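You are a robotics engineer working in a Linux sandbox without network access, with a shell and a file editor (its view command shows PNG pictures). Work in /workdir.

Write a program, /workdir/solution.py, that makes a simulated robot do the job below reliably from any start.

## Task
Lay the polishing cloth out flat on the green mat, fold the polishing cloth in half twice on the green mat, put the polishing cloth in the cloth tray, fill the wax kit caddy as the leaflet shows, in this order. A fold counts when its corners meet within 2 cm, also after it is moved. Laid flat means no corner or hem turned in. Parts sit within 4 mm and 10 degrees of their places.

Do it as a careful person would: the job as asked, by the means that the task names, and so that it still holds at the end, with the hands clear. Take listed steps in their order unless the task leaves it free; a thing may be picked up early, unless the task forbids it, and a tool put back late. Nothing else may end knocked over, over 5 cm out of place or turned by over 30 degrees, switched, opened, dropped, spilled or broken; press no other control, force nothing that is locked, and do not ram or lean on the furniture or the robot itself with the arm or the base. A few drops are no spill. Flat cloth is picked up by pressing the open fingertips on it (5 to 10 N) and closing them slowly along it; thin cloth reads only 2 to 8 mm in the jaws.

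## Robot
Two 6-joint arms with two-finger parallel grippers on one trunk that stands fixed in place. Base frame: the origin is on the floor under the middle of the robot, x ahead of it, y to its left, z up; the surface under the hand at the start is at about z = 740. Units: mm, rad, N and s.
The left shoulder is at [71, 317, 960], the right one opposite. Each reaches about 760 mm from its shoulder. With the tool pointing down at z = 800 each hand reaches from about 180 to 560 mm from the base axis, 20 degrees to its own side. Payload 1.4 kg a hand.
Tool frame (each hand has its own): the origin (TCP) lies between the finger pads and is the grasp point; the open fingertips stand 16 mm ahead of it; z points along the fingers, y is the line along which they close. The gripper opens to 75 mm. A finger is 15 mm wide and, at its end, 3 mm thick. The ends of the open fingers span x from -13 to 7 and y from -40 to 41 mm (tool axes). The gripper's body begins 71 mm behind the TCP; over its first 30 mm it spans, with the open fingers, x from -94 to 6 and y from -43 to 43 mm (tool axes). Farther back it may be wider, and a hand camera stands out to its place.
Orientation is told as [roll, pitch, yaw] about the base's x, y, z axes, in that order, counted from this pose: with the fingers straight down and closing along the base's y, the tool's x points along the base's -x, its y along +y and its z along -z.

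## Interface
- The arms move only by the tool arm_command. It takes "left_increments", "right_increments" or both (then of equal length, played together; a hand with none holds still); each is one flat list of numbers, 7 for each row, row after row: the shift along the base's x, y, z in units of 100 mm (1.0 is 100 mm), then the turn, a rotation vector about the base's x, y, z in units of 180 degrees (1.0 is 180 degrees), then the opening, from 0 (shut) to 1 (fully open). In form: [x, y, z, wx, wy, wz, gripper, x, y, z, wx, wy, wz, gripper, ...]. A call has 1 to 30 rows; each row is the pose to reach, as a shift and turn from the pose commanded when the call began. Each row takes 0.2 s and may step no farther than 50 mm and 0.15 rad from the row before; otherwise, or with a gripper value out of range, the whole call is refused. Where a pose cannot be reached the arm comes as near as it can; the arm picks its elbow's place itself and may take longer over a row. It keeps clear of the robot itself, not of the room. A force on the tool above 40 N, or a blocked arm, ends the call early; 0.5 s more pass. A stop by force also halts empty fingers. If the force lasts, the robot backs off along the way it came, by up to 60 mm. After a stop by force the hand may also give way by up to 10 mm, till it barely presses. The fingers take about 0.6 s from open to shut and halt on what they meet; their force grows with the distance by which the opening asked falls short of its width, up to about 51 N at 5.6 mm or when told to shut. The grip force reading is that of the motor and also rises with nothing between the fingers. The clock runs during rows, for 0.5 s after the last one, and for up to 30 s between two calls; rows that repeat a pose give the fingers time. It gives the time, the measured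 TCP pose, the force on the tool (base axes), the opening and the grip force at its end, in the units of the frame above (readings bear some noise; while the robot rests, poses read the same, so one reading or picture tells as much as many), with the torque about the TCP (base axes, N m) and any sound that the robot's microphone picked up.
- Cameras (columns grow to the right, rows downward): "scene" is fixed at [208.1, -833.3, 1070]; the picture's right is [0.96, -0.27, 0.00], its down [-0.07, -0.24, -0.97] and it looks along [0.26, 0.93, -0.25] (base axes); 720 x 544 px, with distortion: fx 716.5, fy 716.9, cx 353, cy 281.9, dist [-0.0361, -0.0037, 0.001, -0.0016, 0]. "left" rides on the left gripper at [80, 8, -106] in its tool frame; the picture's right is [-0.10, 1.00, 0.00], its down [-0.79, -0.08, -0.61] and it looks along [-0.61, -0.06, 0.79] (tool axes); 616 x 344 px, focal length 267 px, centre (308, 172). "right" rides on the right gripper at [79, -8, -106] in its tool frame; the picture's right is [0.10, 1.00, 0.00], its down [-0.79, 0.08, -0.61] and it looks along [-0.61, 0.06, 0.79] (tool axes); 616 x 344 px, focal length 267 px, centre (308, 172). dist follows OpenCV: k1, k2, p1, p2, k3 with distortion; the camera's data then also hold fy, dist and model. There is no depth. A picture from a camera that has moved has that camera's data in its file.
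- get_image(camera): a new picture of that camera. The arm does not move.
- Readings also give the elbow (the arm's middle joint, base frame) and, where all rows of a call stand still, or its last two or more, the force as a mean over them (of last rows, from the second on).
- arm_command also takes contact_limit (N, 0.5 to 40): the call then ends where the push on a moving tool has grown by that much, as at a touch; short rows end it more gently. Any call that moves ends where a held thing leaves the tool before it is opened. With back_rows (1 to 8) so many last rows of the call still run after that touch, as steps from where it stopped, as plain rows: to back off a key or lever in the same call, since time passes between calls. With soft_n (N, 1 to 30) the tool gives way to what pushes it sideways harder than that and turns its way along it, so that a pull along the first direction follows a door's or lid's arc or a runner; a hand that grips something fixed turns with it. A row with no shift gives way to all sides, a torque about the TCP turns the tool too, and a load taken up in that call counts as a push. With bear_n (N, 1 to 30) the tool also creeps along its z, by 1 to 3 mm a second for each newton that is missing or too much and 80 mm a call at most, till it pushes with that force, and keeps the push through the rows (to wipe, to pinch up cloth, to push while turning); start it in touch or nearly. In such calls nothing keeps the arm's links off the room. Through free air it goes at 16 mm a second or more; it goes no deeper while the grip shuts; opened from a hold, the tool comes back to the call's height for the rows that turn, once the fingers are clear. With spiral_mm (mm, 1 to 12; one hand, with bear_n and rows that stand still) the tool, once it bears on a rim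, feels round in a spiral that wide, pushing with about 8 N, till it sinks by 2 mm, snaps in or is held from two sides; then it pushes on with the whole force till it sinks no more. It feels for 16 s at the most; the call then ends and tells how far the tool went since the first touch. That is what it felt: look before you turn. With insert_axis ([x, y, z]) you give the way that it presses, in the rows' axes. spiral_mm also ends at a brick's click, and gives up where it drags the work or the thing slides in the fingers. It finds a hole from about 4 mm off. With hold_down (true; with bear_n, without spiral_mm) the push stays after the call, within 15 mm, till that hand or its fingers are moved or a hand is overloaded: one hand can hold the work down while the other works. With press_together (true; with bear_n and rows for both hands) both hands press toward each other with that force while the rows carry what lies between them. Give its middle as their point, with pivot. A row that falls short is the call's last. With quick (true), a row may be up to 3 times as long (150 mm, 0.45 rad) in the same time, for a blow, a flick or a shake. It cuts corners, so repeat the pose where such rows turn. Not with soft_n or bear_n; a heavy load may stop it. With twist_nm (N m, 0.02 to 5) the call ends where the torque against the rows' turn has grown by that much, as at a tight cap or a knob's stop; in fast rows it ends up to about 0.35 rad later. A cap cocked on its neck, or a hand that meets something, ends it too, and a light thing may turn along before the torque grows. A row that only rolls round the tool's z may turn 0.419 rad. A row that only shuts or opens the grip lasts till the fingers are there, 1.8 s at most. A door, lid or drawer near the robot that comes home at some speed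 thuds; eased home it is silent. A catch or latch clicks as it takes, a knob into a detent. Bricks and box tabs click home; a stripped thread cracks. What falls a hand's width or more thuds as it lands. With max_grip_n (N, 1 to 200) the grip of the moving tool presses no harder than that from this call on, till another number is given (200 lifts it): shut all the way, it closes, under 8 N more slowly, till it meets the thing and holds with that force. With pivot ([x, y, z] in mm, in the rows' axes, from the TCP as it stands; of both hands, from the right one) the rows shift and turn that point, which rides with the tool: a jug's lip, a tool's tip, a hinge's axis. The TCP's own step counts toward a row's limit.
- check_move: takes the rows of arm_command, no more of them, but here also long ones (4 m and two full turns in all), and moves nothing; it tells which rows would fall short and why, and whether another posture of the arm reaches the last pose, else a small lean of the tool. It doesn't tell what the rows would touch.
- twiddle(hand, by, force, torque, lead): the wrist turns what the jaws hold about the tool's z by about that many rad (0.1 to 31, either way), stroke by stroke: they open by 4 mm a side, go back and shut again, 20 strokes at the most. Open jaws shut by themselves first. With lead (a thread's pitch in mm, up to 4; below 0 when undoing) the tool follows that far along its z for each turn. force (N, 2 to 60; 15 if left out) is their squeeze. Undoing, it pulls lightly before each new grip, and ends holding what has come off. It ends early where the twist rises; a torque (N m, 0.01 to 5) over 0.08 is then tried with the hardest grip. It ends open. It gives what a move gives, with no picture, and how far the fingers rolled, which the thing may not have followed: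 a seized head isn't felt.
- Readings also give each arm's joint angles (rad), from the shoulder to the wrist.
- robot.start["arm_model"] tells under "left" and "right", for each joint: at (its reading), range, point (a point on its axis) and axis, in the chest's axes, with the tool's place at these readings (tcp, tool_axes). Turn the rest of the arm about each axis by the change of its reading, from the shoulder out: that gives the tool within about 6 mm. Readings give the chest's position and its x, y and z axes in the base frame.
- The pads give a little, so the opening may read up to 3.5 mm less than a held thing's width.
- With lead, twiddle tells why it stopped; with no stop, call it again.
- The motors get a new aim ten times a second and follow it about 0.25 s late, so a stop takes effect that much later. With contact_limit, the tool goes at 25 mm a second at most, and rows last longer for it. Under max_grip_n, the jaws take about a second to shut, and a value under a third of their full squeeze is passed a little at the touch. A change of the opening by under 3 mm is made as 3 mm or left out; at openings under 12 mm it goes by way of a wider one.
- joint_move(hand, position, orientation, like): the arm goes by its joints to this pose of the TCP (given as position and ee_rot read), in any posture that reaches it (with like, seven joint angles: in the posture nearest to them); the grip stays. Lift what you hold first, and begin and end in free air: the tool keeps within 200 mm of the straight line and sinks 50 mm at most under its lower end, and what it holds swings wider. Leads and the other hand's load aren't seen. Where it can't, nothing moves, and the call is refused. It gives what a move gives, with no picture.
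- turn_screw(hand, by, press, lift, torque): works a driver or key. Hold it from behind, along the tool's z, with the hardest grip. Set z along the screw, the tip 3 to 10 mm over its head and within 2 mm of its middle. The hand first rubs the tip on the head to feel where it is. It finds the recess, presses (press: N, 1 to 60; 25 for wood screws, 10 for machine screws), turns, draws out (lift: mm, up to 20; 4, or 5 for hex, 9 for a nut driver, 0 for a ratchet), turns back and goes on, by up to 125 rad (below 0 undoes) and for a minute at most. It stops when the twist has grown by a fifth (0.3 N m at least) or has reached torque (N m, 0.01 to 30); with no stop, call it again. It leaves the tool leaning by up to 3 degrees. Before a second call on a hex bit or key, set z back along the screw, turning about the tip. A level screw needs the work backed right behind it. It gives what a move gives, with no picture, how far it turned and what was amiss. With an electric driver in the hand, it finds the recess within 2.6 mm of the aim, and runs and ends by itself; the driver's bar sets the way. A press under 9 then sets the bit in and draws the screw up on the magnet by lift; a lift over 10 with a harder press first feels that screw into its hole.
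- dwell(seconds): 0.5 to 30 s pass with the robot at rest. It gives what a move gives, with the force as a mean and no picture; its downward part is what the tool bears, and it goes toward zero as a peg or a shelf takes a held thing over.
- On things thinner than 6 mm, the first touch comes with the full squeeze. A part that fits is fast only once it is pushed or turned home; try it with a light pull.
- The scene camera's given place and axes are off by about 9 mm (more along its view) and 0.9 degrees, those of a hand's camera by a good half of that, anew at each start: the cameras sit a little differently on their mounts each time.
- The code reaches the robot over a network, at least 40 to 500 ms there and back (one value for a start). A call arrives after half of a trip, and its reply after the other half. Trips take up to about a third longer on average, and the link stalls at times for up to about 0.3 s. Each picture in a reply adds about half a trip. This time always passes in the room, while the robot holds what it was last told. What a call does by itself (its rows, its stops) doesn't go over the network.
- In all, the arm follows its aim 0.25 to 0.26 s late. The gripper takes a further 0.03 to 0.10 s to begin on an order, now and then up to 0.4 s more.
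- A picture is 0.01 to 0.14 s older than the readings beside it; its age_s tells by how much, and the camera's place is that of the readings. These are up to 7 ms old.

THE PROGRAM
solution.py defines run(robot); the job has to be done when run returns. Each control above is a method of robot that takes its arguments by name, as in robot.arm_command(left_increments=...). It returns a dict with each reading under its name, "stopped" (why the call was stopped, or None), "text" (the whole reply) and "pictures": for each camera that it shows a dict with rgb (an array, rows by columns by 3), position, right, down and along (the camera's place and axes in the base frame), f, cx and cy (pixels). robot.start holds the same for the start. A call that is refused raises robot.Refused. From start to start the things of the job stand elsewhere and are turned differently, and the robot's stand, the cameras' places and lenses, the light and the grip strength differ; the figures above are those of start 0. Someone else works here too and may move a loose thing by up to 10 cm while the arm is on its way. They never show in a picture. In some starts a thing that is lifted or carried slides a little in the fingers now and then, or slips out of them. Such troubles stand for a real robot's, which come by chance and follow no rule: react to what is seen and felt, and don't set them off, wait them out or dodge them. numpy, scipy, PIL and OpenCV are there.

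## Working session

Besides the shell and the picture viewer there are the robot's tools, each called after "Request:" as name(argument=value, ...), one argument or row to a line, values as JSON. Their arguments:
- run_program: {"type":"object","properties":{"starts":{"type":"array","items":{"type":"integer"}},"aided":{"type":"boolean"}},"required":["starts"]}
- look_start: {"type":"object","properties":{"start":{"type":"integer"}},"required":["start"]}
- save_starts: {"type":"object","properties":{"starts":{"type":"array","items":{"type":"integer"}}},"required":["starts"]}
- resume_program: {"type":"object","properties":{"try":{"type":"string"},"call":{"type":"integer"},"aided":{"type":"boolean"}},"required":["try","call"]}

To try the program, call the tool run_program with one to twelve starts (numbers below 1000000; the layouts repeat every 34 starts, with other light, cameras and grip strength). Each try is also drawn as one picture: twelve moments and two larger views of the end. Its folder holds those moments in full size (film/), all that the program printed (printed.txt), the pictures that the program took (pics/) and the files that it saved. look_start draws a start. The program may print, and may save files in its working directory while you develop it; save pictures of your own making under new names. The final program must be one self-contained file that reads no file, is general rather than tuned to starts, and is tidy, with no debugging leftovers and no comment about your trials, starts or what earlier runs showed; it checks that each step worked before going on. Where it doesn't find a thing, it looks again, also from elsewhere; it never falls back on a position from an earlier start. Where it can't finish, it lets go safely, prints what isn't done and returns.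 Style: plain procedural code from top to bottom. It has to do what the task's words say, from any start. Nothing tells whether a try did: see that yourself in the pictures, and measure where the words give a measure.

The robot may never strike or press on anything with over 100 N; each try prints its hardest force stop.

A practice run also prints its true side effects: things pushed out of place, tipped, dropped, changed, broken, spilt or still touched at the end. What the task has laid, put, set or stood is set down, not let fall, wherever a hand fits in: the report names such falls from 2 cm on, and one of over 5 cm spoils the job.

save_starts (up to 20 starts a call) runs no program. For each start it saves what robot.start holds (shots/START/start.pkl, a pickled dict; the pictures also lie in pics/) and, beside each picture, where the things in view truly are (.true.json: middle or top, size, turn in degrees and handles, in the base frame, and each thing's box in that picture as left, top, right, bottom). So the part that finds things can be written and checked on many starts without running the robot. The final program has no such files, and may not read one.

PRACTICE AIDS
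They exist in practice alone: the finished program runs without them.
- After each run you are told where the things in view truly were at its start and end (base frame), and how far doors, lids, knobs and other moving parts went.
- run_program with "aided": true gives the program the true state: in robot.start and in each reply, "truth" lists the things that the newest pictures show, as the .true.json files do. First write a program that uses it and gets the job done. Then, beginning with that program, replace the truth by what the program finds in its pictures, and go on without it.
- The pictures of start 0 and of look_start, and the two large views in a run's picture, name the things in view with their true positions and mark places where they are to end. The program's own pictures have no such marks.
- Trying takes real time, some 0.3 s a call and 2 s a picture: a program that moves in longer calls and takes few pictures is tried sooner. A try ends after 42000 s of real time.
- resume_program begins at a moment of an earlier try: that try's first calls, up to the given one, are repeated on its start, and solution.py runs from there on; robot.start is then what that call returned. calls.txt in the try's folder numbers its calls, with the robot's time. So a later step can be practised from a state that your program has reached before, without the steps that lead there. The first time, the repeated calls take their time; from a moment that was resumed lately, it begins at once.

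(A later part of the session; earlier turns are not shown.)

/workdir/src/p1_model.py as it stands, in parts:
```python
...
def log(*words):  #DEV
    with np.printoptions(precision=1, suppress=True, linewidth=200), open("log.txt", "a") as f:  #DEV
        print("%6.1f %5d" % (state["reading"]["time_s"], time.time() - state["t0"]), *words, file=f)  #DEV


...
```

```bash
cd /workdir; sed -n 50,100p src/p2_motion.py; sed -n 290,414p src/p2_motion.py; sed -n 232,250p src/p1_model.py; cat dev/e24.py; cat dev/load.py | head -40
```

```text
    waist = box_distance(points, (np.array([0.0, 0, 760]), np.eye(3), np.array([155.0, 405, 95]))) - 13
    shoulders = post_distance(np.hypot(points[..., 0] - 60, np.abs(points[..., 1]) - 300) - 62, points[..., 2] - 995)
    return np.min([chest, waist, shoulders, length(points[..., :2] - (-40, 0)) - 60], 0)


def room_distance(points, ignore=()):
    """Distance from points to the nearest thing that stands on the table."""
    nearest = np.full(points.shape[:-1], 999.0)
    for name, box in state["fixtures"].items():
        if name not in ignore:
            nearest = np.minimum(nearest, wall_distance(points, box) if name == "tray" else box_distance(points, box))
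    for name, part in state["parts"].items():
        if name not in ignore:
            wary = state["margin"] + 4 * (name == BRUSH and name in state["seated"])
            nearest = np.minimum(nearest, part_distance(points, name, part["foot"], part["axis"]) - wary)
    return nearest


def clearance(hand, q, opening, ignore=(), other=None):
    """Least gap between an arm at q and the room, the trunk or the other arm; the fingertips may touch the table."""
    model = hand_points(opening)
    points, read = (position[..., None, :] + model @ np.swapaxes(axes, -1, -2) for position, axes in (true_pose(hand, q), chain(hand, q)[2:]))
    centres, radii = arm_balls(hand, q)
    gap = np.min([room_distance(points, ignore).min(-1), trunk_distance(read).min(-1), points[..., model[:, 2] < -30, 2].min(-1) - TABLE_Z,
                  (np.minimum(room_distance(centres, ignore), trunk_distance(centres)) - radii)[..., :-1].min(-1)], 0)
    if "arm" not in ignore:
        other = state["goal"][OTHER[hand]] if other is None else other
        gap = np.minimum(gap, arms_gap(hand, q, other))
    return np.nan_to_num(gap, nan=-99.0)


def padded_balls(hand, q):
    """Centres and radii of balls that cover an arm and its hand, with the margin that the robot keeps by itself."""
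    pairs = np.array([[0, 12, -2, 22], [-15, 18, -30, 30], [-48, 20, -56, 34], [-10, 20, -58, 32], [-72, 22, -85, 38], [-22, 22, -85, 38]], float)
    hand_balls = np.vstack([pairs, pairs * (1, -1, 1, 1), [[45, 0, -112, 23], [86, 0, -112, 36]]])
    centres, radii = arm_balls(hand, q)
    position, axes = true_pose(hand, q)
    return (np.concatenate([centres, position[..., None, :] + hand_balls[:, :3] @ np.swapaxes(axes, -1, -2)], -2),
            np.r_[radii + (12, 12, 15, 12, 22, 24, 22, 22, 22, 18), hand_balls[:, 3]])


def arms_gap(hand, q, other):
    """Least gap between this arm at q and the other one at its angles."""
    (mine, my_radii), (theirs, their_radii) = padded_balls(hand, q), padded_balls(OTHER[hand], other)
    squares = np.sum(mine ** 2, -1)[..., :, None] + np.sum(theirs ** 2, -1)[..., None, :] - 2 * mine @ np.swapaxes(theirs, -1, -2)
    return (np.sqrt(np.abs(squares)) - my_radii[:, None] - their_radii).min((-1, -2))


# ---------------------------------------------------------------- motion

def goal_pose(hand):
    return np.vstack([joint_rows(hand, a, b, step) for a, b in best])


def leaning(hand, position, axes):
    """Tilt, side tilt and spin of the tool, counted from the way that the arm reaches; the spin within the wrist's range."""
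    rest = turn(2, -bearing(position - SHOULDER[hand])) @ axes @ TOOL_DOWN
    return np.stack([-np.arctan2(rest[..., 0, 2], rest[..., 2, 2]), -np.arcsin(rest[..., 1, 2]),
                     np.clip(np.arctan2(rest[..., 1, 0], rest[..., 1, 1]), -1.85, 1.85)], -1)


def tilted_postures(hand, positions, leanings, ignore=()):
    """For each position the postures with that leaning and any further tilt, and what each of them costs."""
    tilt, side, spin = leanings.T[..., None]
    options = motor_angles(hand, positions[:, None], tool_turn(bearing(positions - SHOULDER[hand])[:, None], tilt + EXTRA_TILTS, side, spin))
    usable = (slack(options) > 0) & (np.abs(tilt + EXTRA_TILTS) < 40 * DEG + (positions[:, 2:] - MAT_Z - 20) / 200)
    gap = np.zeros(usable.shape)
    gap[usable] = clearance(hand, options[usable], 10.0, ("arm", *ignore))
    return options, np.where(gap > 0, EXTRA_TILTS ** 2 + (np.maximum(20 - gap, 0) / 10) ** 2, np.inf)


def carry_rows(hand, positions, axes, ignore=()):
    """Rows that take the TCP through the positions and end with these axes, tilted outward as far as the arm needs.

    A position that cannot be held is drawn toward the middle of the arm's range.
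    """
    leanings = np.linspace(leaning(hand, *goal_pose(hand)), leaning(hand, positions[-1], axes), len(positions) + 1)[1:]
    options, cost = tilted_postures(hand, positions, leanings, ignore)
    for _ in range(20):
        beyond = ~np.isfinite(cost.min(1))
        if not beyond.any():
            break
        log("BEYOND", hand, positions[beyond].round().tolist())  #DEV
        easy = SHOULDER[hand] + at_height(380 * unit((positions - SHOULDER[hand])[:, :2]), -60)
        positions = positions + 8 * beyond[:, None] * unit(easy - positions)
        options[beyond], cost[beyond] = tilted_postures(hand, positions[beyond], leanings[beyond], ignore)
    else:
        raise GiveUp("the %s hand cannot carry the cloth that way" % hand)
    cost[-1] *= 20
    jump = 16 * (EXTRA_TILTS[:, None] - EXTRA_TILTS) ** 2
    total, came_from = 16 * EXTRA_TILTS ** 2 + cost[0], []
    for row_cost in cost[1:]:
        came_from.append(np.argmin(total + jump, 1))
        total = np.min(total + jump, 1) + row_cost
    chosen = [int(np.argmin(total))]
    for links in came_from[::-1]:
        chosen.append(links[chosen[-1]])
    return options[np.arange(len(positions)), chosen[::-1]]


def parted(paths, ignore):
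    """Both arms' rows with the tools leant so that the arms keep a gap; the TCPs go the same way."""
    poses = {hand: true_pose(hand, rows) for hand, rows in paths.items()}
    blend = np.maximum(1 - np.abs(np.linspace(0, 5, len(paths["left"]) + 1)[1:, None] - np.arange(1, 6)), 0)
    best, random = np.zeros((2, 5, 3)), np.random.default_rng(0)
    for spread in np.geomspace(0.25, 0.04, 30):
        trials = best + spread * random.normal(size=(24, 2, 5, 3)) * (random.random((24, 2, 5, 1)) < 0.35)
        trials[0] = best
        rows, cost = {}, 0.0
        for hand, lean in zip(HANDS, np.moveaxis(blend @ trials, 1, 0)):
            rows[hand] = motor_angles(hand, poses[hand][0], spun(lean.reshape(-1, 3)).reshape(lean.shape + (3,)) @ poses[hand][1])
            cost = cost + length(lean) ** 2 + 1000 * np.maximum(-slack(rows[hand]), 0)
            cost = cost + (np.maximum(12 - clearance(hand, rows[hand], 10.0, ("arm", *ignore)), 0) / 7) ** 2
        cost = cost + (np.maximum(18 - arms_gap("left", rows["left"], rows["right"]), 0) / 7) ** 2
        chosen = np.argmin(np.nan_to_num(cost.sum(1), nan=np.inf))
        best = trials[chosen]
    return {hand: rows[hand][chosen] for hand in HANDS}


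def carry(ways, step, axes=None, ignore=()):
    """Take one hand or both along their points, in step with each other, and on again if a slip ends the call."""
    ways = {hand: np.vstack([goal_pose(hand)[0], way]) for hand, way in ways.items()}
    legs = np.max([length(np.diff(way, axis=0)) for way in ways.values()], 0)
    along = np.r_[0, np.cumsum(legs + 1e-6)]
    marks = np.linspace(0, along[-1], int(np.ceil(along[-1] / step)) + 1)[1:]
    courses = {hand: (np.stack([np.interp(marks, along, column) for column in way.T], -1), axes[hand] if axes else goal_pose(hand)[1])
               for hand, way in ways.items()}
    paths = {hand: carry_rows(hand, *course, ignore) for hand, course in courses.items()}
    if len(paths) == 2 and arms_gap("left", paths["left"], paths["right"]).min() < 12:
        paths = parted(paths, ignore)
    if len(paths) == 2:  #DEV
        log("GAP", int(arms_gap("left", paths["left"], paths["right"]).min()))  #DEV
    for _ in range(3):
        if play(paths):
            return True
        if "left the tool" not in state["stopped"]:
            break
        reached = np.argmin(sum(length(rows - state["goal"][hand]) for hand, rows in paths.items()))
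        paths = {hand: rows[reached:] for hand, rows in paths.items()}
    return False


def within_reach(points, axes, way, most=240):
    """The least shift along a way after which each hand can hold its point, with a little to spare; or None."""
    for shift in sorted(np.arange(-most, most + 1, 10.0), key=abs):
        for hand, point in points.items():
            positions = point + np.outer([shift - 6, shift + 6], at_height(way, 0))
            if not np.isfinite(tilted_postures(hand, positions, leaning(hand, positions, axes[hand]))[1].min(1)).all():
                break
        else:
            return shift
    return None


def travel(hand, end, grip=None, ignore=(), step=42.0, load=None):
    """Go to a posture through free air. Tells whether the arm got there."""
    opening = state["grip"][hand] if grip is None else grip
    for _ in range(2):
        rows = route(hand, end, max(opening, jaw_width(hand)), ignore, step, load)
        if rows is not None and play({hand: rows}, {hand: opening}):
            return True
        if OTHER[hand] not in state["holding"]:
            park(OTHER[hand])
    return False


def park(hand):
    """Fold an arm away, high up on its own side."""
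    sign = 1 if hand == "left" else -1
    q = np.array([sign * 0.75, -0.15, 1.65, 1.35, 0.0, 0.0])
    if np.abs(state["goal"][hand] - q).max() > 0.05:
        rows = route(hand, q, jaw_width(hand))
        if rows is not None:
            play({hand: rows})




def wake(robot):
    """Take over the start readings; nothing is known yet of the room."""
    state.clear()
    state.update(robot=robot, reading=robot.start, aim={}, goal={}, sense={}, push={}, grip={}, mount={}, lens={},
                 load={}, holding={}, parts={}, hints={}, fixtures={}, seated=[], wood={hand: np.array([0.19, 0.35, 5.0]) for hand in HANDS})
    state["t0"], state["pictures"] = time.time(), []  #DEV
    state["estimate"] = np.r_[ERROR_MEAN, ERROR_MEAN, np.zeros(6)]
    state["doubt"] = np.diag(np.r_[ERROR_SPREAD, ERROR_SPREAD, np.zeros(6)] ** 2)
    for hand in HANDS:
        q, picture = read_angles(hand), robot.start["pictures"][hand]
        _, _, position, axes = chain(hand, q)
        state["aim"][hand], state["goal"][hand], state["sense"][hand], state["push"][hand] = q, q, np.zeros(6), np.zeros(3)
        state["grip"][hand] = jaw_width(hand)
        state["mount"][hand] = (axes.T @ (picture["position"] - position), axes.T @ given_axes(picture))
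        state["lens"][hand] = (picture["f"], np.array([picture["cx"], picture["cy"]]), picture["rgb"].shape[1::-1])


def run(robot):
    wake(robot)
    state.update(cap=3900, lenient=True)
    try:
        survey_room(calibrate())
        log("layout", layout())
        try:
            put_cloth_away()
        except GiveUp as e:
            log("GIVEUP", e)
            put_down()
        dump()
        if time.time() - state["t0"] < 5400:
            fill_caddy()
            log("FILLED")
        for hand in HANDS:
            park(hand)
    except Exception:
        log("CRASH", traceback.format_exc())
    finally:
        dump()
import sys,os,pickle,glob,time; sys.path.insert(0,'/workdir'); os.chdir('/tmp')
import solution as S
from solution import *
np.set_printoptions(precision=1,suppress=True,linewidth=200)
def load(path):
    d=pickle.load(open(path if path.startswith('/') else '/workdir/runs/'+path+'/views.pkl','rb'))
    state.clear(); state.update(d); state['pictures']=d['views']; state['t0']=time.time()
    state.setdefault('load',{}); state.setdefault('seated',[]); state.setdefault('hints',{})
    if any('rgb' not in v for v in d['views']):
        files=sorted(glob.glob('/workdir/runs/'+path+'/pics/*_[lr]*.png'),key=lambda f:int(os.path.basename(f).split('_')[0])); table={}
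        for f in files:
            im=cv2.imread(f)[:,:,::-1]; table[int(im.sum())]=im
        for v in d['views']:
            if 'rgb' not in v: v['rgb']=np.ascontiguousarray(table.get(v['sum'],np.zeros((344,616,3),np.uint8)))
    for v in d['views']: v['soft']=cv2.GaussianBlur(v['rgb'].astype(np.float32),(0,0),0.8)+4
    for v in d['views']:
        if 'free' not in v:
            v['free']=free_pixels(v['hand'],v['opening'])
            if 'other' in v:
                px=table_grid((0,0),v['free'].shape[::-1],1)
                v['free'][behind_arm(v['place'],v['place']+rays(v,px),OTHER[v['hand']],v['other'])]=0
    return d['views']
def show(ims,cols,name='m',scale=1):
    ims=[np.ascontiguousarray(i if i.ndim==3 else np.dstack([i]*3)).astype(np.uint8) for i in ims]
    H=max(i.shape[0] for i in ims); W=max(i.shape[1] for i in ims)
    ims=[np.pad(i,((0,H-i.shape[0]),(0,W-i.shape[1]),(0,0))) for i in ims]
    ims+=[ims[0]*0]*(-len(ims)%cols)
    im=np.vstack([np.hstack(ims[k:k+cols]) for k in range(0,len(ims),cols)])
    if scale!=1: im=cv2.resize(im,None,fx=scale,fy=scale,interpolation=cv2.INTER_AREA if scale<1 else cv2.INTER_CUBIC)
    cv2.imwrite(f'/workdir/view/{name}.png',im[:,:,::-1])
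def label(im,text):
    im=np.ascontiguousarray(im.astype(np.uint8)); cv2.putText(im,str(text),(3,14),0,0.5,(0,0,0),3); cv2.putText(im,str(text),(3,14),0,0.5,(255,255,0),1); return im
def ortho(vs,cell=1.0,half=(230,280),z=MAT_Z+2):
    vs=vs if isinstance(vs,list) else [vs]
    m=errors_of('mat')
    x,y=np.meshgrid(np.arange(half[0],-half[0],-cell),np.arange(half[1],-half[1],-cell),indexing='ij')
    P=at_height(np.stack([x+m[0],y+m[1]],-1),z)
    im=np.zeros(x.shape+(3,),np.uint8)
    for v in vs[::-1]:
        ok=sees(v,P); im[ok]=sample(v['rgb'],np.clip(project(v,P),-9,9999))[ok]
```

```bash
cd /workdir; sed -n 196,344p src/p8_kit.py; cat dev/t31.py | head -50
```

```text
    play({"left": np.vstack([rows, line_rows("left", rows[-1], position, axes, 15)])})


def balance_brush(view, axes, grip):
    """Bring the point at which the brush is held right over its hole, so that it stays upright on its narrow foot."""
    register_on_caddy(view)
    log("BALANCE off", to_local("caddy", foot_place(grip)) - KIT[BRUSH]["hole"][:2], "z", foot_place(grip)[2], "turn", turn_between(axes, tool_pose("left")[1]) / DEG)  #DEV
    over = at_height(hole_of(BRUSH), foot_place(grip)[2] - 0.5)
    play({"left": np.linspace(read_angles("left"), motor_angles("left", over - axes @ grip, axes), 4)[1:]})
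    settle(["left"], 1.0, 3)
    log("BALANCE then", to_local("caddy", foot_place(grip)) - KIT[BRUSH]["hole"][:2], "z", foot_place(grip)[2], "turn", turn_between(axes, tool_pose("left")[1]) / DEG)  #DEV
    look("left")  #DEV


def seat_part(name, foot, axis):
    """Carry a held part over its hole, look at both, set it in and let go; if it won't go in, it is still held.

    The camera tells least well how far ahead the foot is, so further tries search along that line.
    """
    trusted, tried = False, []
    for _ in range(10):
        cost, axes, lowest = best_seat(name, foot, axis)
        over = leant_rows(axes, foot, at_height(hole_of(name), HOLE_FLOOR + LIFT), np.zeros(2))
        if not np.isfinite(cost) or not travel("left", over, 0.0, (name,), 30, held_points(name, foot, axis)) or not in_jaws(name):
            return False
        view = look("left")
        foot, seen_axis = see_held(view, name, foot, axis)
        axes, axis = onto(axes @ seen_axis, UP) @ axes, seen_axis
        if not register_on_caddy(view) and not trusted:
            trusted = look_for_caddy(name, foot, axis)
            continue
        guess = foot + (0, -7, 7, 0, -14, 14)[len(tried) % 6] * np.cross((0, 1, 0), axis)
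        tried.append(best_lean(name, axes, guess, axis, tried))
        above = at_height(hole_of(name), HOLE_FLOOR + LIFT) - axes @ guess
        if sink_part(name, axes, guess, tried[-1], lowest):
            state["seated"].append(name)
            view = look("left")
            low = foot_place(see_held(view, name, foot, axis)[0] + guess - foot)
            log("LOW", name, low[:2] - hole_of(name), low[2])  #DEV
            if low[2] < max(CADDY_TOP - 6, lowest + 4) and length(low[:2] - hole_of(name)) < 14:
                if name == BRUSH:
                    balance_brush(view, axes, foot + KIT[name]["grip"][0] * axis)
                release_part(name, above, axes)
                note_caddy()
                return True
            state["seated"].remove(name)
        if not in_jaws(name):
            return False
        slide("left", above, axes, 12)
    return False


def stand_aside(name, foot, axis):
    """Stand a held part on a free spot of the table and let go of it."""
    spots = table_grid((-120, 0), (241, 601), 60).reshape(-1, 2)
    spots = at_height(from_local("mat", spots), np.where(np.all(np.abs(spots) < MAT_HALF, 1), MAT_Z, TABLE_Z))
    spots = spots[room_distance(spots + 20 * UP, (name,)) > 45]
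    level = tool_turn(0.0, np.arctan2(-axis[0], -axis[2]))
    for spot in sorted(spots, key=lambda spot: length(spot - foot_place(foot))):
        axes = turn(2, np.arange(0, 360, 15) * DEG) @ onto(level @ axis, UP) @ level
        cost = grip_costs(name, spot - axes @ foot, axes, [(0, rise, loose_opening(name)) for rise in (0, 50)], 8)
        axes = axes[np.argmin(cost)]
        if np.isfinite(cost.min()) and travel("left", leant_rows(axes, foot, spot + 50 * UP, np.zeros(2)), 0.0, (name,), 30,
                                              held_points(name, foot, axis)):
            slide("left", spot - 2 * UP - axes @ foot, axes, 8)
            release_part(name, spot + 50 * UP - axes @ foot, axes)
            note_part(name, spot)
            return
    raise GiveUp("the %s could not be set down" % name)


def look_for_caddy(name, foot, axis):
    """Look at the caddy from high up, with a part in the hand, and search for it if it has been moved."""
    views, points = [], at_height(from_local("caddy", box_corners(CADDY_HALF, CADDY_TOP)[:, :2]), CADDY_TOP)
    state["floor"] = 1030.0
    for wish in ((-150, 0, 400), (-80, 120, 400), (-80, -120, 400)):
        q = viewpoint("left", points, points.mean(0) + wish, jaw_width("left"), (name,))
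        if q is not None and travel("left", q, 0.0, (name,), 30, held_points(name, foot, axis)):
            views.append(look("left"))
            see_held(views[-1], name, foot, axis)
            if register_on_caddy(views[-1]) or find_caddy(views):
                return True
    return False


def is_seated(name, within):
    """Whether pictures, from where the hand is and if in doubt from the sides, show a part upright on the floor of its hole.

    The brush has room to stand off the middle or to topple, so it takes two pictures, and its place is noted if it does so.
    """
    views = []
    for wish in (None, (-190, 0, 280), (-60, 190, 280), (-60, -190, 280)):
        floor = at_height(hole_of(name), HOLE_FLOOR)
        state["floor"] = 930.0
        view = look("left") if wish is None else look_from("left", floor + box_corners((50, 50), 850) - TABLE_Z * UP, floor + wish, FULL_OPENING)
        if not (register_on_caddy(view) or (find_caddy([view]) if wish else name != BRUSH)):
            continue
        floor, views = at_height(hole_of(name), HOLE_FLOOR), views[-1:] + [view]
        if name == BRUSH and len(views) < 2:
            continue
        for shown in [views] if name == BRUSH or len(views) < 2 else [views, [view]]:
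            foot, _, match = fit_part(shown, name, floor, UP, np.diag([1.5, 1.5, 6.0]))
            log("SEATED", name, "match %.2f" % match, "off", foot - floor)  #DEV
            upright = match > 0.45 and abs(foot[2] - floor[2]) < 7
            if upright and length(foot[:2] - floor[:2]) < within:
                return True
        if name == BRUSH and upright:
            note_part(name, at_height(foot, HOLE_FLOOR))
        if name == BRUSH and (upright or find_leaning_brush(views)):
            break
    else:
        del state["parts"][name]
    state["seated"].remove(name)
    return False


def put_in(name):
    """Set one part into its hole. If it is not where it was, it is searched for again."""
    near = from_local("mat", KIT_MIDDLE)
    for number in range(8):
        if name not in state["parts"] and survey_kit([name], False, near, np.array([150, 150]), True):
            if survey_kit([name], False, from_local("mat", KIT_MIDDLE), KIT_HALF, True):
                continue
        near, held = state["parts"][name]["foot"][:2], take_part(name)
        log("TAKEN", name, held is not None)  #DEV
        if held is not None and seat_part(name, *held):
            if is_seated(name, 6.0 if name != BRUSH else 3.3 if number < 4 else 4.0):
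                return
            near = hole_of(name)
        elif held is not None and in_jaws(name):
            stand_aside(name, *see_held(look("left"), name, *held))
        else:
            log("FAILED", name, state.pop("stopped", None), jaw_width("left"))  #DEV
            state["load"].clear()
            del state["parts"][name]
            near = (near + goal_pose("left")[0][:2]) / 2
    raise GiveUp("the %s is not in the caddy" % name)


def fill_caddy():
    """Set the parts into their holes in the leaflet's order; the brush is looked at again at the end, as it topples easily."""
    park("right")
    if "caddy" in survey_kit(KIT, True, from_local("mat", KIT_MIDDLE), KIT_HALF) and "caddy" not in state["fixtures"]:
        raise GiveUp("the caddy was not found")
    for name in KIT:
        put_in(name)
    if not is_seated(BRUSH, 4.0):
        put_in(BRUSH)

# brush offset measurement: free height against fixed height, against the truth in the log
from load import *
import re,ast
S.log=lambda *a:None
rows=[]
for run in sorted(glob.glob('/workdir/runs/03[67]_start*')):
    name=os.path.basename(run); lines=open(run+'/log.txt').read().split('\n')
    if not any('SEATED detailing' in l for l in lines): continue
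    try: V=load(name)
    except Exception as e: print(name,e); continue
    pics=[]
    for l in lines:
        m=re.search(r"picture (\d+) left MB \d+ (\('BRUSH.*\))?",l)
        if m: pics.append([int(m.group(1)),ast.literal_eval(m.group(2)) if m.group(2) else None,False])
        if 'caddy share' in l and pics: pics[-1][2]=True
        if 'SEATED detailing' in l:
            good=[p for p in pics if p[2]][-2:]; t=[p[1] for p in pics if p[1]][-1]
            if t[4]>2 or t[2][0]>749: continue
            vs=[V[p[0]-1] for p in good]
            state['seated']=list(KIT)[:4] if not any('SEATED car' in k for k in lines[:lines.index(l)]) else list(KIT)
            for n in KIT:
                if n not in state['seated']: state['parts'].pop(n,None)
            ok=find_caddy(vs) ; ok=[register_on_caddy(v) for v in vs]
            if not all(ok): print(name,'no reg'); continue
            floor=at_height(hole_of(BRUSH),HOLE_FLOOR); out=[]
            for sh in (np.diag([1.5,1.5,6.0]),np.diag([2.5,2.5,0.3])):
                foot,_,match=fit_part(vs,BRUSH,floor,UP,sh); out.append(to_local('caddy',foot)-KIT[BRUSH]['hole'][:2]-t[1])
            R=turn(2,errors_of('caddy')[2])[:2,:2]
            print(name,'true',t[1],'err free',out[0],'fixed',out[1],'base',R@out[1],'yaw %.0f'%(errors_of('caddy')[2]/DEG)); rows.append(out)
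print(np.sqrt((np.array(rows)**2).mean(0)),np.array(rows).mean(0))
```

```bash
cd /workdir/dev; cat ../src/x_dev.py | sed -n 1,57p | cut -c1-220; python3 t35.py 037 15 19 32 11 22 28 2>&1 | cut -c1-200 | head -70
```

```text
def dump(name="views"):
    keep = [{k: v for k, v in view.items() if k not in ("soft", "shares", "rgb", "free")} for view in state["pictures"]]
    pickle.dump({"views": keep, **{k: v for k, v in state.items() if k not in ("robot", "pictures", "reading")}, "reading": {k: v for k, v in state["reading"].items() if k != "pictures"}}, open(name + ".pkl", "wb"))


def truth(name, cam="scene"):
    r = state["robot"].get_image(camera=cam)
    for t in r.get("truth", []):
        if t["name"] == name:
            return t


def layout():
    if "layout" in state:
        return state["layout"]
    things = {t["name"]: t for t in state["robot"].start.get("truth", [])}
    return min(LAYOUTS, key=lambda s: sum(length(np.array(things[k]["centre"][:2]) - v) for k, v in LAYOUTS[s].items() if k in things))


def from_true(xy):
    return from_local("mat", np.asarray(xy, float)[..., :2] - LAYOUTS[layout()]["cloth tray"] - (0, 355))


def true_room():
    x, y, yaw = errors_of("mat")
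    state["parts"] = {}
    for name in KIT:
        note_part(name, at_height(from_true(LAYOUTS[layout()][name]), 744 if "brush" in name else 740))
    state["fixtures"]["tray"] = (at_height(from_local("mat", (0, -355)), 754), turn(2, yaw), np.array([128, 113, 14.0]))
    state["fixtures"]["leaflet"] = (np.array([x + 228 + 65 + 40, y - 30, 872 - 20]), turn(1, 0.46), np.array([45, 260, 150.0]))


def cloth_truth(tag="", cams=("scene", "right", "left")):
    t = None
    for cam in cams * ("truth" in state["robot"].start):
        t = t or truth("polishing cloth", cam)
    if t is None:
        return None
    c = np.array(t["own_corners"])
    log("TRUTH", tag, np.c_[c[:, :2] - LAYOUTS[layout()]["cloth tray"] - (0, 355), c[:, 2] - 743].astype(int).tolist(), "open", t["lies_open"], "top", t["top_z"] - 743, "sides", length(c - np.roll(c, -1, 0)).round(), "di
    state.setdefault("truths", []).append((len(state["pictures"]), tag, t))
    return t




def watched():
    things = {t["name"]: t for t in state.get("truth", [])}
    if "wax kit caddy" in things:
        state["true caddy"] = things["wax kit caddy"]
    if BRUSH in things and "true caddy" in state:
        c, b = state["true caddy"], things[BRUSH]
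        local = (np.array(b["centre"][:2]) - c["centre"][:2]) @ turn(2, c["yaw"] * DEG)[:2, :2]
        local = min((local, -local), key=lambda v: length(v - (88, 30))) - (88, 30)
        if length(local) < 40:
            return "BRUSH", local.round(1).tolist(), b["foot_top_z"], "tilt", b["tilt"]
    return ""
== 15  fold2 left 2.369500970898303 [('l', 0, 25, -20), ('r', 0, 25, 40), ('f', 0, 25, 4)]
    arch 1.25 28.5
    span 116.93205047574233
    way -45 [ 95. -60.]
   held     -169   79  4 | -160   78  1 | -154   84  1 | -151   67 32  top 35 spread 35
   survey   -168   79  5 | -160   78  1 | -154   84  1 | -149   67 33  top 33 spread 36
    even 20.0 50.0 0.384381727689716 -70.0516111839933
   taken    -167   78  5 | -160   78  1 | -154   84  1 | -148   67 33  top 33 spread 37
   drawn    -149   77  5 | -146   78  1 | -141   83  1 | -128   63 32  top 32 spread 39
   clear    -150   76  6 | -146   78  1 | -141   83  1 | -129   65 32  top 32 spread 38
   taken    -149   77  5 | -146   78  1 | -141   83  1 | -129   64 32  top 32 spread 38
    stow 28 -115.07507546080971
   lifted     15   50  5 |   19   49  1 |   27   51  1 |   24   29 32  top 84 spread 38
   held      163 -147  6 |  165 -151  2 |  172 -152  2 |  161 -170 33  top 33 spread 38
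   tray      163 -147  6 |  165 -151  2 |  172 -152  2 |  161 -170 33  top 33 spread 38
== 19  fold2 left 1.1063773940601787 [('l', 0, 64, -32), ('r', 0, 64, 36), ('f', 0, 64, 4)]
    arch 1.25 34.0
    span 117.33667026630913
    way -45 [ 25. -60.]
   held     -157   94  6 | -153   92  4 | -133   92  1 | -125   89 18  top 39 spread 34
   survey   -155   94  5 | -153   92  3 | -133   93  1 | -123   90 18  top 30 spread 35
    even 28.0 50.0 0.6217536165594586 -56.485310699763914
== 32  fold2 right 1.0200156632280037 [('l', 0, 319, 32), ('r', 0, 319, -32), ('f', 0, 319, 4)]
    arch -2.25 25.0
    span 118.24417054617219
    way -30 [ 74. -42.]
   held     -143  -90  1 | -136  -63  1 | -132  -71  4 | -152  -79 23  top 36 spread 32
   survey   -144  -90  1 | -136  -63  1 | -132  -71  3 | -154  -80 20  top 32 spread 31
    even 40.0 45.0 0.5280376561192713 -80.40039886432304
   taken    -144  -90  1 | -136  -63  1 | -132  -71  3 | -148  -79 18  top 29 spread 28
   drawn    -134  -83  7 | -135  -68  1 | -128  -70  3 | -132  -71 22  top 22 spread 22
   clear    -135  -82  7 | -135  -68  1 | -128  -70  3 | -132  -71 22  top 22 spread 22
   taken    -135  -82  6 | -135  -68  1 | -128  -70  4 | -132  -71 22  top 22 spread 22
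    stow 25 -109.7453936116704
   lifted    -78  -88  1 |  -76  -77  1 |  -67  -77  1 |  -71  -78 15  top 88 spread 18
   held       -2 -237 16 |    5 -232 12 |    8 -234  5 |    6 -234 19  top 23 spread 16
   tray       -3 -237 16 |    5 -232 12 |    8 -235  5 |    5 -234 19  top 21 spread 16
== 11  fold2 left 1.02081282382226 [('l', 0, 40, -32), ('r', 0, 40, 36), ('f', 0, 40, 4)]
    arch -3.25 25.5
    span 121.3074873156586
    way -46 [ 25. -60.]
   held     -163   85  2 | -160   75  2 | -151   72  1 | -162   73  5  top 35 spread 18
   survey   -163   85  3 | -160   75  1 | -151   72  1 | -161   74  5  top 21 spread 18
    even 20.0 50.0 0.5591869562148848 -56.41130930862147
   taken    -160   83  3 | -159   75  2 | -151   72  1 | -157   71  6  top 25 spread 14
   drawn    -144   78  4 | -144   71  3 | -139   70  1 | -136   67  6  top 18 spread 13
   clear    -144   78  4 | -144   71  3 | -139   71  1 | -137   67  6  top 16 spread 13
   taken    -143   79  4 | -144   71  3 | -139   70  1 | -137   67  6  top 16 spread 13
    stow 31 -101.79315995839865
   lifted     16   53  4 |   13   46  3 |   16   44  1 |   16   40  6  top 82 spread 13
   held      193  -95  5 |  188  -99  4 |  191 -101  2 |  190 -105  7  top 22 spread 10
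   tray      193  -95  5 |  188  -99  4 |  191 -101  2 |  190 -105  7  top 18 spread 10
== 22  fold2 left 1.6931516303255263 [('l', 0, 26, -20), ('r', 0, 26, 40), ('f', 0, 26, 4)]
    arch -2.0 28.5
    span 120.89422162436139
    way -45 [ 25. -60.]
   held     -157   50  7 | -148   59  1 | -156   71  2 | -165   59  9  top 38 spread 21
   survey   -157   60  8 | -148   60  1 | -156   71  2 | -163   61  8  top 18 spread 16
    even 40.0 50.0 0.4343334003723872 -56.45230635514637
== 28  fold2 right 1.3160079842684962 [('l', 0, 320, 40), ('r', 0, 320, -24), ('f', 0, 320, 4)]
    arch 1.5 28.0
    span 120.89573005762207
    way -135 [-25. -25.]
   held     -169   64  1 | -176   35  8 | -181   64  3 | -175   63  2  top 41 spread 30
   survey   -167   64  1 | -169   46  8 | -172   73  4 | -171   66  2  top 29 spread 27
    even -20.0 40.0 -0.06895120108998007 55.84035322381434
   taken    -162   65  1 | -163   48  9 | -167   73  4 | -165   69  2  top 28 spread 25
   drawn    -138   72  1 | -137   53  8 | -141   79  4 | -143   76  2  top 31 spread 26
   clear    -139   72  1 | -139   54  8 | -141   79  4 | -143   76  2  top 27 spread 25
   taken    -138   72  1 | -138   54  8 | -141   79  4 | -143   76  2  top 28 spread 25
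```

```bash
cd /workdir; ls dev/t3[6-9].py dev/t4*.py | while read f; do echo "$f: $(head -1 $f | cut -c1-150)"; done
```

```text
dev/t36.py: from load import *
dev/t37.py: exec(open('t36.py').read().split("np.set_print")[0])
dev/t38.py: exec(open('t36.py').read().split("np.set_print")[0])
dev/t39.py: from load import *
dev/t4.py: # replay recorded surveys through the decision step with the fake robot
dev/t40.py: from fake import *
dev/t41.py: # run the sight code on stored pictures, for crashes and memory
dev/t42.py: from load import *
dev/t43.py: from load import *
dev/t44.py: from load import *
dev/t45.py: from load import *
```

```bash
cd /workdir/dev; cat t35.py; cat > t46.py <<'EOF'
# corners through both folds, labelled by where they lay when flat, in the frame of the packet (along the lay, outward from crease 1)
import sys,re,ast,numpy as np
run=sys.argv[1]
for s in sys.argv[2:]:
    L=open(f'/workdir/runs/{run}_start{s}/log.txt').read().split('\n')
    T=lambda l: np.array(ast.literal_eval(re.search(r'\[\[.*?\]\]',l).group(0)),float)
    last=None; order=None; out=[]; 
    for i,l in enumerate(L):
        if ' TRUTH' in l: last=T(l); 
        if ' FLAT' in l:
            c=last; order=[int(np.argmax(c[:,:2]@d)) for d in ((1,1),(-1,1),(-1,-1),(1,-1))]; out=[('flat',c[order])]
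        elif order and ' TRUTH' in l: out.append((l.split('TRUTH')[1].split('[')[0].strip(),last[order]))
        if order and 'ACT lay2' in l: out.append(('LAY',float(l.split()[-1])))
        if order and 'ACT fold2' in l: out.append(('F2',l.split('fold2')[1].split()[0]))
        if order and ('STOWED' in l or 'DONE stow' in l or ('DONE fold_crosswise' in l and 'False' in l)):
            print('==',s,'   columns: farL(top) nearL nearR farR(bottom)'); way=None
            for tag,c in out:
                if tag=='LAY': way=c; continue
                if tag=='F2': print('   outer',c); continue
                if tag=='flat': print('   flat z',c[:,2].astype(int), 'sides',np.linalg.norm(c-np.roll(c,-1,0),axis=1).round()); continue
                if way is None:
                    if tag in('hanging','again','dragged'): continue
                    u=(c[0,:2]+c[1,:2]-c[2,:2]-c[3,:2]); u/=np.linalg.norm(u); n=np.array([u[1],-u[0]])
                    f=lambda d:'%4d %4d %3d'%(d[:2]@u,d[:2]@n,d[2])
                    print('   %-8s top-bottom (toward left, toward hem, up): left'%tag,f(c[0]-c[1]),'| right',f(c[3]-c[2]))
                elif tag in('held','survey','clear','tray'):
                    a=np.radians(way); u=np.array([np.cos(a),np.sin(a)]); n=np.array([-u[1],u[0]]); d=c-np.r_[c[:,:2].mean(0),0]
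                    print('   %-8s'%tag,' | '.join('%4d %4d %3d'%(p[:2]@u,p[:2]@n,p[2]) for p in d),'way',int(way))
            order=None
EOF
python3 t46.py 037 15 19 32 11 22 28 2>&1 | cut -c1-150
```

```text
# corner offsets in the frame of the second lay
import re,sys,ast,numpy as np
np.set_printoptions(precision=0,suppress=True,linewidth=200)
for s in sys.argv[2:]:
    L=open(f'/workdir/runs/{sys.argv[1]}_start{s}/log.txt').read().split('\n'); way=None; T=[]
    for l in L:
        m=re.search(r"TRUTH (\w+) (\[\[.*?\]\]).*top (\S+)",l)
        if m: T.append((m.group(1),np.array(ast.literal_eval(m.group(2)),float),float(m.group(3)),l.split()[0]))
        if 'ACT fold2' in l: print('==',s,l.split('ACT')[1]); n0=len(T)
        if 'ACT arch' in l or 'ACT span' in l or 'ACT even' in l or 'ACT stow' in l: print('   ',l.split('ACT')[1].strip()[:60])
        m=re.search(r"ACT lay2 \S+ \[(.*?)\] (\S+)",l)
        if m:
            way=float(m.group(2)); end=np.array(m.group(1).split(),float); print('    way %.0f'%way,end); w=np.radians(way); R=np.array([[np.cos(w),-np.sin(w)],[np.sin(w),np.cos(w)]])
        if way is not None and 'TRUTH' in l and T[-1][0]!='hanging':
            c=T[-1][1]; loc=np.c_[(c[:,:2]-end)@R,c[:,2]]; d=np.linalg.norm(c[:,None]-c,axis=-1)
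            if T[-1][0]!='survey' or T[-2][0]=='held': print('   %-8s'%T[-1][0],' | '.join('%4d %4d %2d'%tuple(p) for p in loc),' top %d spread %.0f'%(T[-1][2],d.max()))
        if 'STOWED' in l or 'GIVEUP' in l or 'ACT open' in l: way=None
== 15    columns: farL(top) nearL nearR farR(bottom)
   flat z [22  1  1  0] sides [294. 359. 294. 348.]
   held     top-bottom (toward left, toward hem, up): left  -19   -8  25 | right  -10    0   0
   survey   top-bottom (toward left, toward hem, up): left  -20   -8  25 | right   -8    0   0
   outer left
   hem      top-bottom (toward left, toward hem, up): left  -12  -14  26 | right  -10   -1  -1
   rim      top-bottom (toward left, toward hem, up): left  -16  -12  28 | right    0    1   1
   held        7  -10  32 |  -10    1   4 |   -1    1   1 |    4    6   1 way -45
   survey      8   -9  33 |   -9    1   5 |   -2    1   1 |    3    6   1 way -45
   clear      12  -10  32 |   -8    1   6 |   -4    2   1 |    0    7   1 way -45
   held       -4  -15  33 |   -2    7   6 |    0    4   2 |    6    3   2 way -45
== 19    columns: farL(top) nearL nearR farR(bottom)
   flat z [13  1 11  5] sides [290. 357. 293. 343.]
   held     top-bottom (toward left, toward hem, up): left  -13   -3  11 | right    1   -1   8
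   survey   top-bottom (toward left, toward hem, up): left  -14   -3  11 | right    1   -1   7
   outer left
   hem      top-bottom (toward left, toward hem, up): left  -10  -10  12 | right   -1   -1   8
   rim      top-bottom (toward left, toward hem, up): left  -33    1  11 | right    5    0   7
   held       17   -2  18 |  -14    2   6 |  -11    0   4 |    8    0   1 way -45
   survey     18   -2  18 |  -14    1   5 |  -11    0   3 |    7    0   1 way -45
== 32    columns: farL(top) nearL nearR farR(bottom)
   flat z [1 3 1 9] sides [295. 359. 293. 349.]
   held     top-bottom (toward left, toward hem, up): left    2   -3   1 | right    6    2   9
   survey   top-bottom (toward left, toward hem, up): left    2   -3   1 | right    6    2   8
   outer right
   hem      top-bottom (toward left, toward hem, up): left    2   -3   1 | right    5   -3  11
   rim      top-bottom (toward left, toward hem, up): left    1   -4   1 | right    7   -2  10
   held        8    4   4 |    5   12   1 |   -2  -13   1 |  -10   -3  23 way -30
   survey      9    4   3 |    5   12   1 |   -2  -14   1 |  -12   -3  20 way -30
   clear       4    2   3 |   -2    5   1 |   -2   -9   7 |    0    1  22 way -30
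   held        4    0   5 |    0    2  12 |   -7   -2  16 |    1    0  19 way -30
== 11    columns: farL(top) nearL nearR farR(bottom)
   flat z [1 1 1 1] sides [293. 358. 295. 345.]
   held     top-bottom (toward left, toward hem, up): left   -6    5   0 | right    0   -2   1
   survey   top-bottom (toward left, toward hem, up): left   -6    3   0 | right   -1   -2   1
   outer left
   hem      top-bottom (toward left, toward hem, up): left    0    0   2 | right    0   -2   2
   rim      top-bottom (toward left, toward hem, up): left   -4    0   2 | right    2    0   2
   held       -3   -3   5 |   -4    8   2 |   -1   -1   2 |    8   -4   1 way -45
   survey     -2   -2   5 |   -4    8   3 |   -1   -1   1 |    8   -4   1 way -45
   clear       3   -4   6 |   -2    6   4 |   -2    0   3 |    1    0   1 way -45
   held        0   -4   7 |    2    5   5 |   -1    0   4 |    0   -1   2 way -45
== 22    columns: farL(top) nearL nearR farR(bottom)
   flat z [ 1  1  1 10] sides [295. 357. 291. 349.]
   held     top-bottom (toward left, toward hem, up): left   -5    2   1 | right    0    1   9
   survey   top-bottom (toward left, toward hem, up): left   -5    2   1 | right    0    1   9
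   outer left
   hem      top-bottom (toward left, toward hem, up): left    0   -1   2 | right    0    0   8
   rim      top-bottom (toward left, toward hem, up): left   -4    0   2 | right    4    0   8
   held        0   -9   7 |   -8    0   9 |    0   10   2 |    8    0   1 way -45
   survey      0   -2   8 |   -7   -2   8 |    0    7   2 |    7   -2   1 way -45
== 28    columns: farL(top) nearL nearR farR(bottom)
   flat z [2 1 1 1] sides [295. 358. 299. 354.]
   held     top-bottom (toward left, toward hem, up): left    0   -2   3 | right    4    1   0
   survey   top-bottom (toward left, toward hem, up): left    0   -2   3 | right    4    1   0
   outer right
   hem      top-bottom (toward left, toward hem, up): left   -1   -4   3 | right    0   -1   1
   rim      top-bottom (toward left, toward hem, up): left   -9   -1   3 | right    2    0   2
   held        0  -21   8 |   -6    7   3 |    0    6   2 |    6    7   1 way -135
   survey      0  -16   8 |   -2   10   4 |    0    3   2 |    2    1   1 way -135
   clear       1  -16   8 |    0    8   4 |   -2    5   2 |    1    2   1 way -135
   held        8    3   2 |   -8   -1   8 |   -2   -2  11 |    1    0  12 way -135
```

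```bash
cd /workdir; cat dev/v17.py | head -30; for s in 15 19 32 11 22 28; do grep -n -A14 "DONE fold_crosswise True" runs/037_start$s/log.txt | grep -E "picture|FOLDED" | cut -c1-110 | head -4; echo; done; sed -n '/^def survey_cloth(/,/^def /p' src/p4_cloth_sight.py; sed -n '/^def survey(/,/^def /p' src/p4_cloth_sight.py; sed -n '/^def hem_trace(/,/^def /p' src/p4_cloth_sight.py
```

```text
# python3 v17.py RUN s1,s2.. KEY [cell]: first survey after the log line that has KEY, ortho with true corners
from load import *
ims=[]; cell=float(sys.argv[4]) if len(sys.argv)>4 else 0.9
for s in sys.argv[2].split(','):
    p=f'{sys.argv[1]}_start{s}'; L=open(f'/workdir/runs/{p}/log.txt').read().splitlines(); V=None
    for i in [k for k,l in enumerate(L) if sys.argv[3] in l]:
        sv=[l for l in L[i:] if 'SURVEY' in l]
        if not sv: continue
        V=V or load(p); conv=mat_offset(p); k=int(sv[0].split()[3])
        nums=state['surveys'][k]; vs=[V[i-1] for i in nums]; im,pix=ortho(vs,cell,(195,225))
        for t in [t for n,tag,t in state.get('truths',[]) if n==nums[-1]][:1]:
            for j,q in enumerate(conv(np.array(t['own_corners']))): cv2.circle(im,tp(pix(q)),2,[(255,0,255),(0,255,255),(255,255,255),(0,0,255)][j],-1)
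        ims.append(label(im,f'{s}.{k}'))
show(ims,int(sys.argv[5]) if len(sys.argv)>5 else 3)
548- 608.3  3506   picture 113 left MB 330 
551- 609.9  3510   picture 114 left MB 330 
555- 609.9  3512 FOLDED 189.4 x 155.7 share 0.263
557- 614.6  3523   picture 115 right MB 330 

750- 914.1  5910   picture 124 left MB 297 
753- 915.9  5915   picture 125 left MB 297 
757- 915.9  5917 FOLDED 199.4 x 151.8 share 0.263
759- 920.8  5929   picture 126 right MB 297 

522- 590.8  3618   picture 98 right MB 330 
525- 593.7  3625   picture 99 right MB 330 
529- 593.7  3627 FOLDED 188.5 x 164.0 share 0.257
531- 597.3  3635   picture 100 right MB 330 

632- 694.1  4295   picture 111 left MB 280 
635- 695.9  4301   picture 112 left MB 280 
639- 695.9  4303 FOLDED 191.8 x 158.2 share 0.264
641- 699.8  4313   picture 113 right MB 280 

694- 771.3  4941   picture 123 left MB 295 
697- 773.5  4947   picture 124 left MB 295 
701- 773.5  4949 FOLDED 187.4 x 158.4 share 0.262
703- 776.9  4956   picture 125 right MB 295 

453- 560.8  3540   picture 87 right MB 328 
457- 560.8  3542 FOLDED 192.3 x 150.8 share 0.247
459- 564.6  3550   picture 88 right MB 328 

def survey_cloth():
    """The cloth's outline and tips, with both hands clear of it."""
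    state["floor"] = 870.0
    park(OTHER[near_hand()])
    outline, tips, _ = survey(near_hand(), errors_of("mat")[:2], 400, 390)
    if outline is None:
        outline = survey_cloth_at_tray()[0]
    if outline is None:
        raise GiveUp("the cloth was not found")
    return outline, tips


def depths_in(outline, points):
def survey(hand, spot, radius, height):
    """Look down on the mat round a spot, and again where the cloth's border was hidden.

    Gives the outline, those of its tips that lie there in clear view, and the pictures.
    """
    points = spot + table_grid((-240, -240), (241, 241), 30).reshape(-1, 2)
    points = points[(length(points - spot) < radius) & np.all(np.abs(to_local("mat", points)) < MAT_HALF + 35, 1)]
    views, wanted, hidden = [], points, np.zeros((0, 2))
    for _ in range(4):
        views.append(look_from(hand, at_height(wanted, MAT_Z), at_height(wanted.mean(0) - (30, 0), MAT_Z + height), FULL_OPENING))
        register_on_mat(views[-1])
        outline = cloth_outline(views, spot, radius)
        if outline is None:
            wanted = unseen_of(views, points)
        else:
            hidden = unseen_of(views, outline + 5 * outward_of(outline))
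            wanted = hidden[length(hidden - spot) < radius][::4]
            wanted = (wanted[:, None] + [(0, 0), (35, 0), (-35, 0), (0, 35), (0, -35)]).reshape(-1, 2)
        if not len(wanted):
            break
    tips = [] if outline is None else [tip for tip in tips_of(outline)
                                       if length(tip["xy"] - spot) < radius and length(hidden - tip["xy"]).min(initial=99) > 25]
    state.setdefault("surveys", []).append([view["number"] for view in views])  #DEV
    cloth_truth("survey", (hand, OTHER[hand], "scene"))  #DEV
    log("SURVEY", len(state["surveys"]) - 1, hand, len(views), to_local("mat", spot), [(*to_local("mat", tip["xy"]).round().astype(int).tolist(), int(tip["angle"] / DEG), round(float(tip["crooked"]), 1)) for tip in tips])  #DEV
    return outline, tips, views


def survey_cloth_at_tray():
def hem_trace(views, outline, tip, guide):
    """How clearly the hem that leaves a corner toward guide runs on across cloth that lies under it."""
    index = np.argmin(length(outline - tip["xy"]))
    chords = unit(outline[(index + np.array([-40, 40])) % len(outline)] - outline[(index + np.array([-4, 4])) % len(outline)])
    side = across(chords[np.argmin(tip["sides"] @ guide)])
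    along, aside = np.arange(20, 190, 3.0)[:, None, None], np.arange(-12, 12.1, 0.7)[:, None]
    nearest, best = cKDTree(outline), 0.0
    for way in heading(bearing(side * np.sign(side @ guide)) + np.arange(-12, 13) * DEG):
        points = at_height(tip["xy"] + along * way + aside * across(way), MAT_Z + 3)
        inside = nearest.query(points[..., :2])[0] > 5
        for view in views:
            colours = sample(view["soft"], np.clip(project(view, points), -9, 9999))
            usable = inside & sees(view, points) & (colours[..., 0] > 1.3 * colours[..., 1])
            usable = usable[:, 4:] & usable[:, :-4]
            shade = np.log(colours.sum(-1))
            step = (shade[:, 4:] - shade[:, :-4]) * usable
            step -= gaussian_filter1d(step, 5, axis=1) / (gaussian_filter1d(1.0 * usable, 5, axis=1) + 1e-6)
            best = max(best, (np.abs((np.clip(step, -0.06, 0.06) * usable).sum(0)) / np.sqrt(np.maximum(usable.sum(0), 20))).max())
    return best


def point_inside(outline, target, depth):
```

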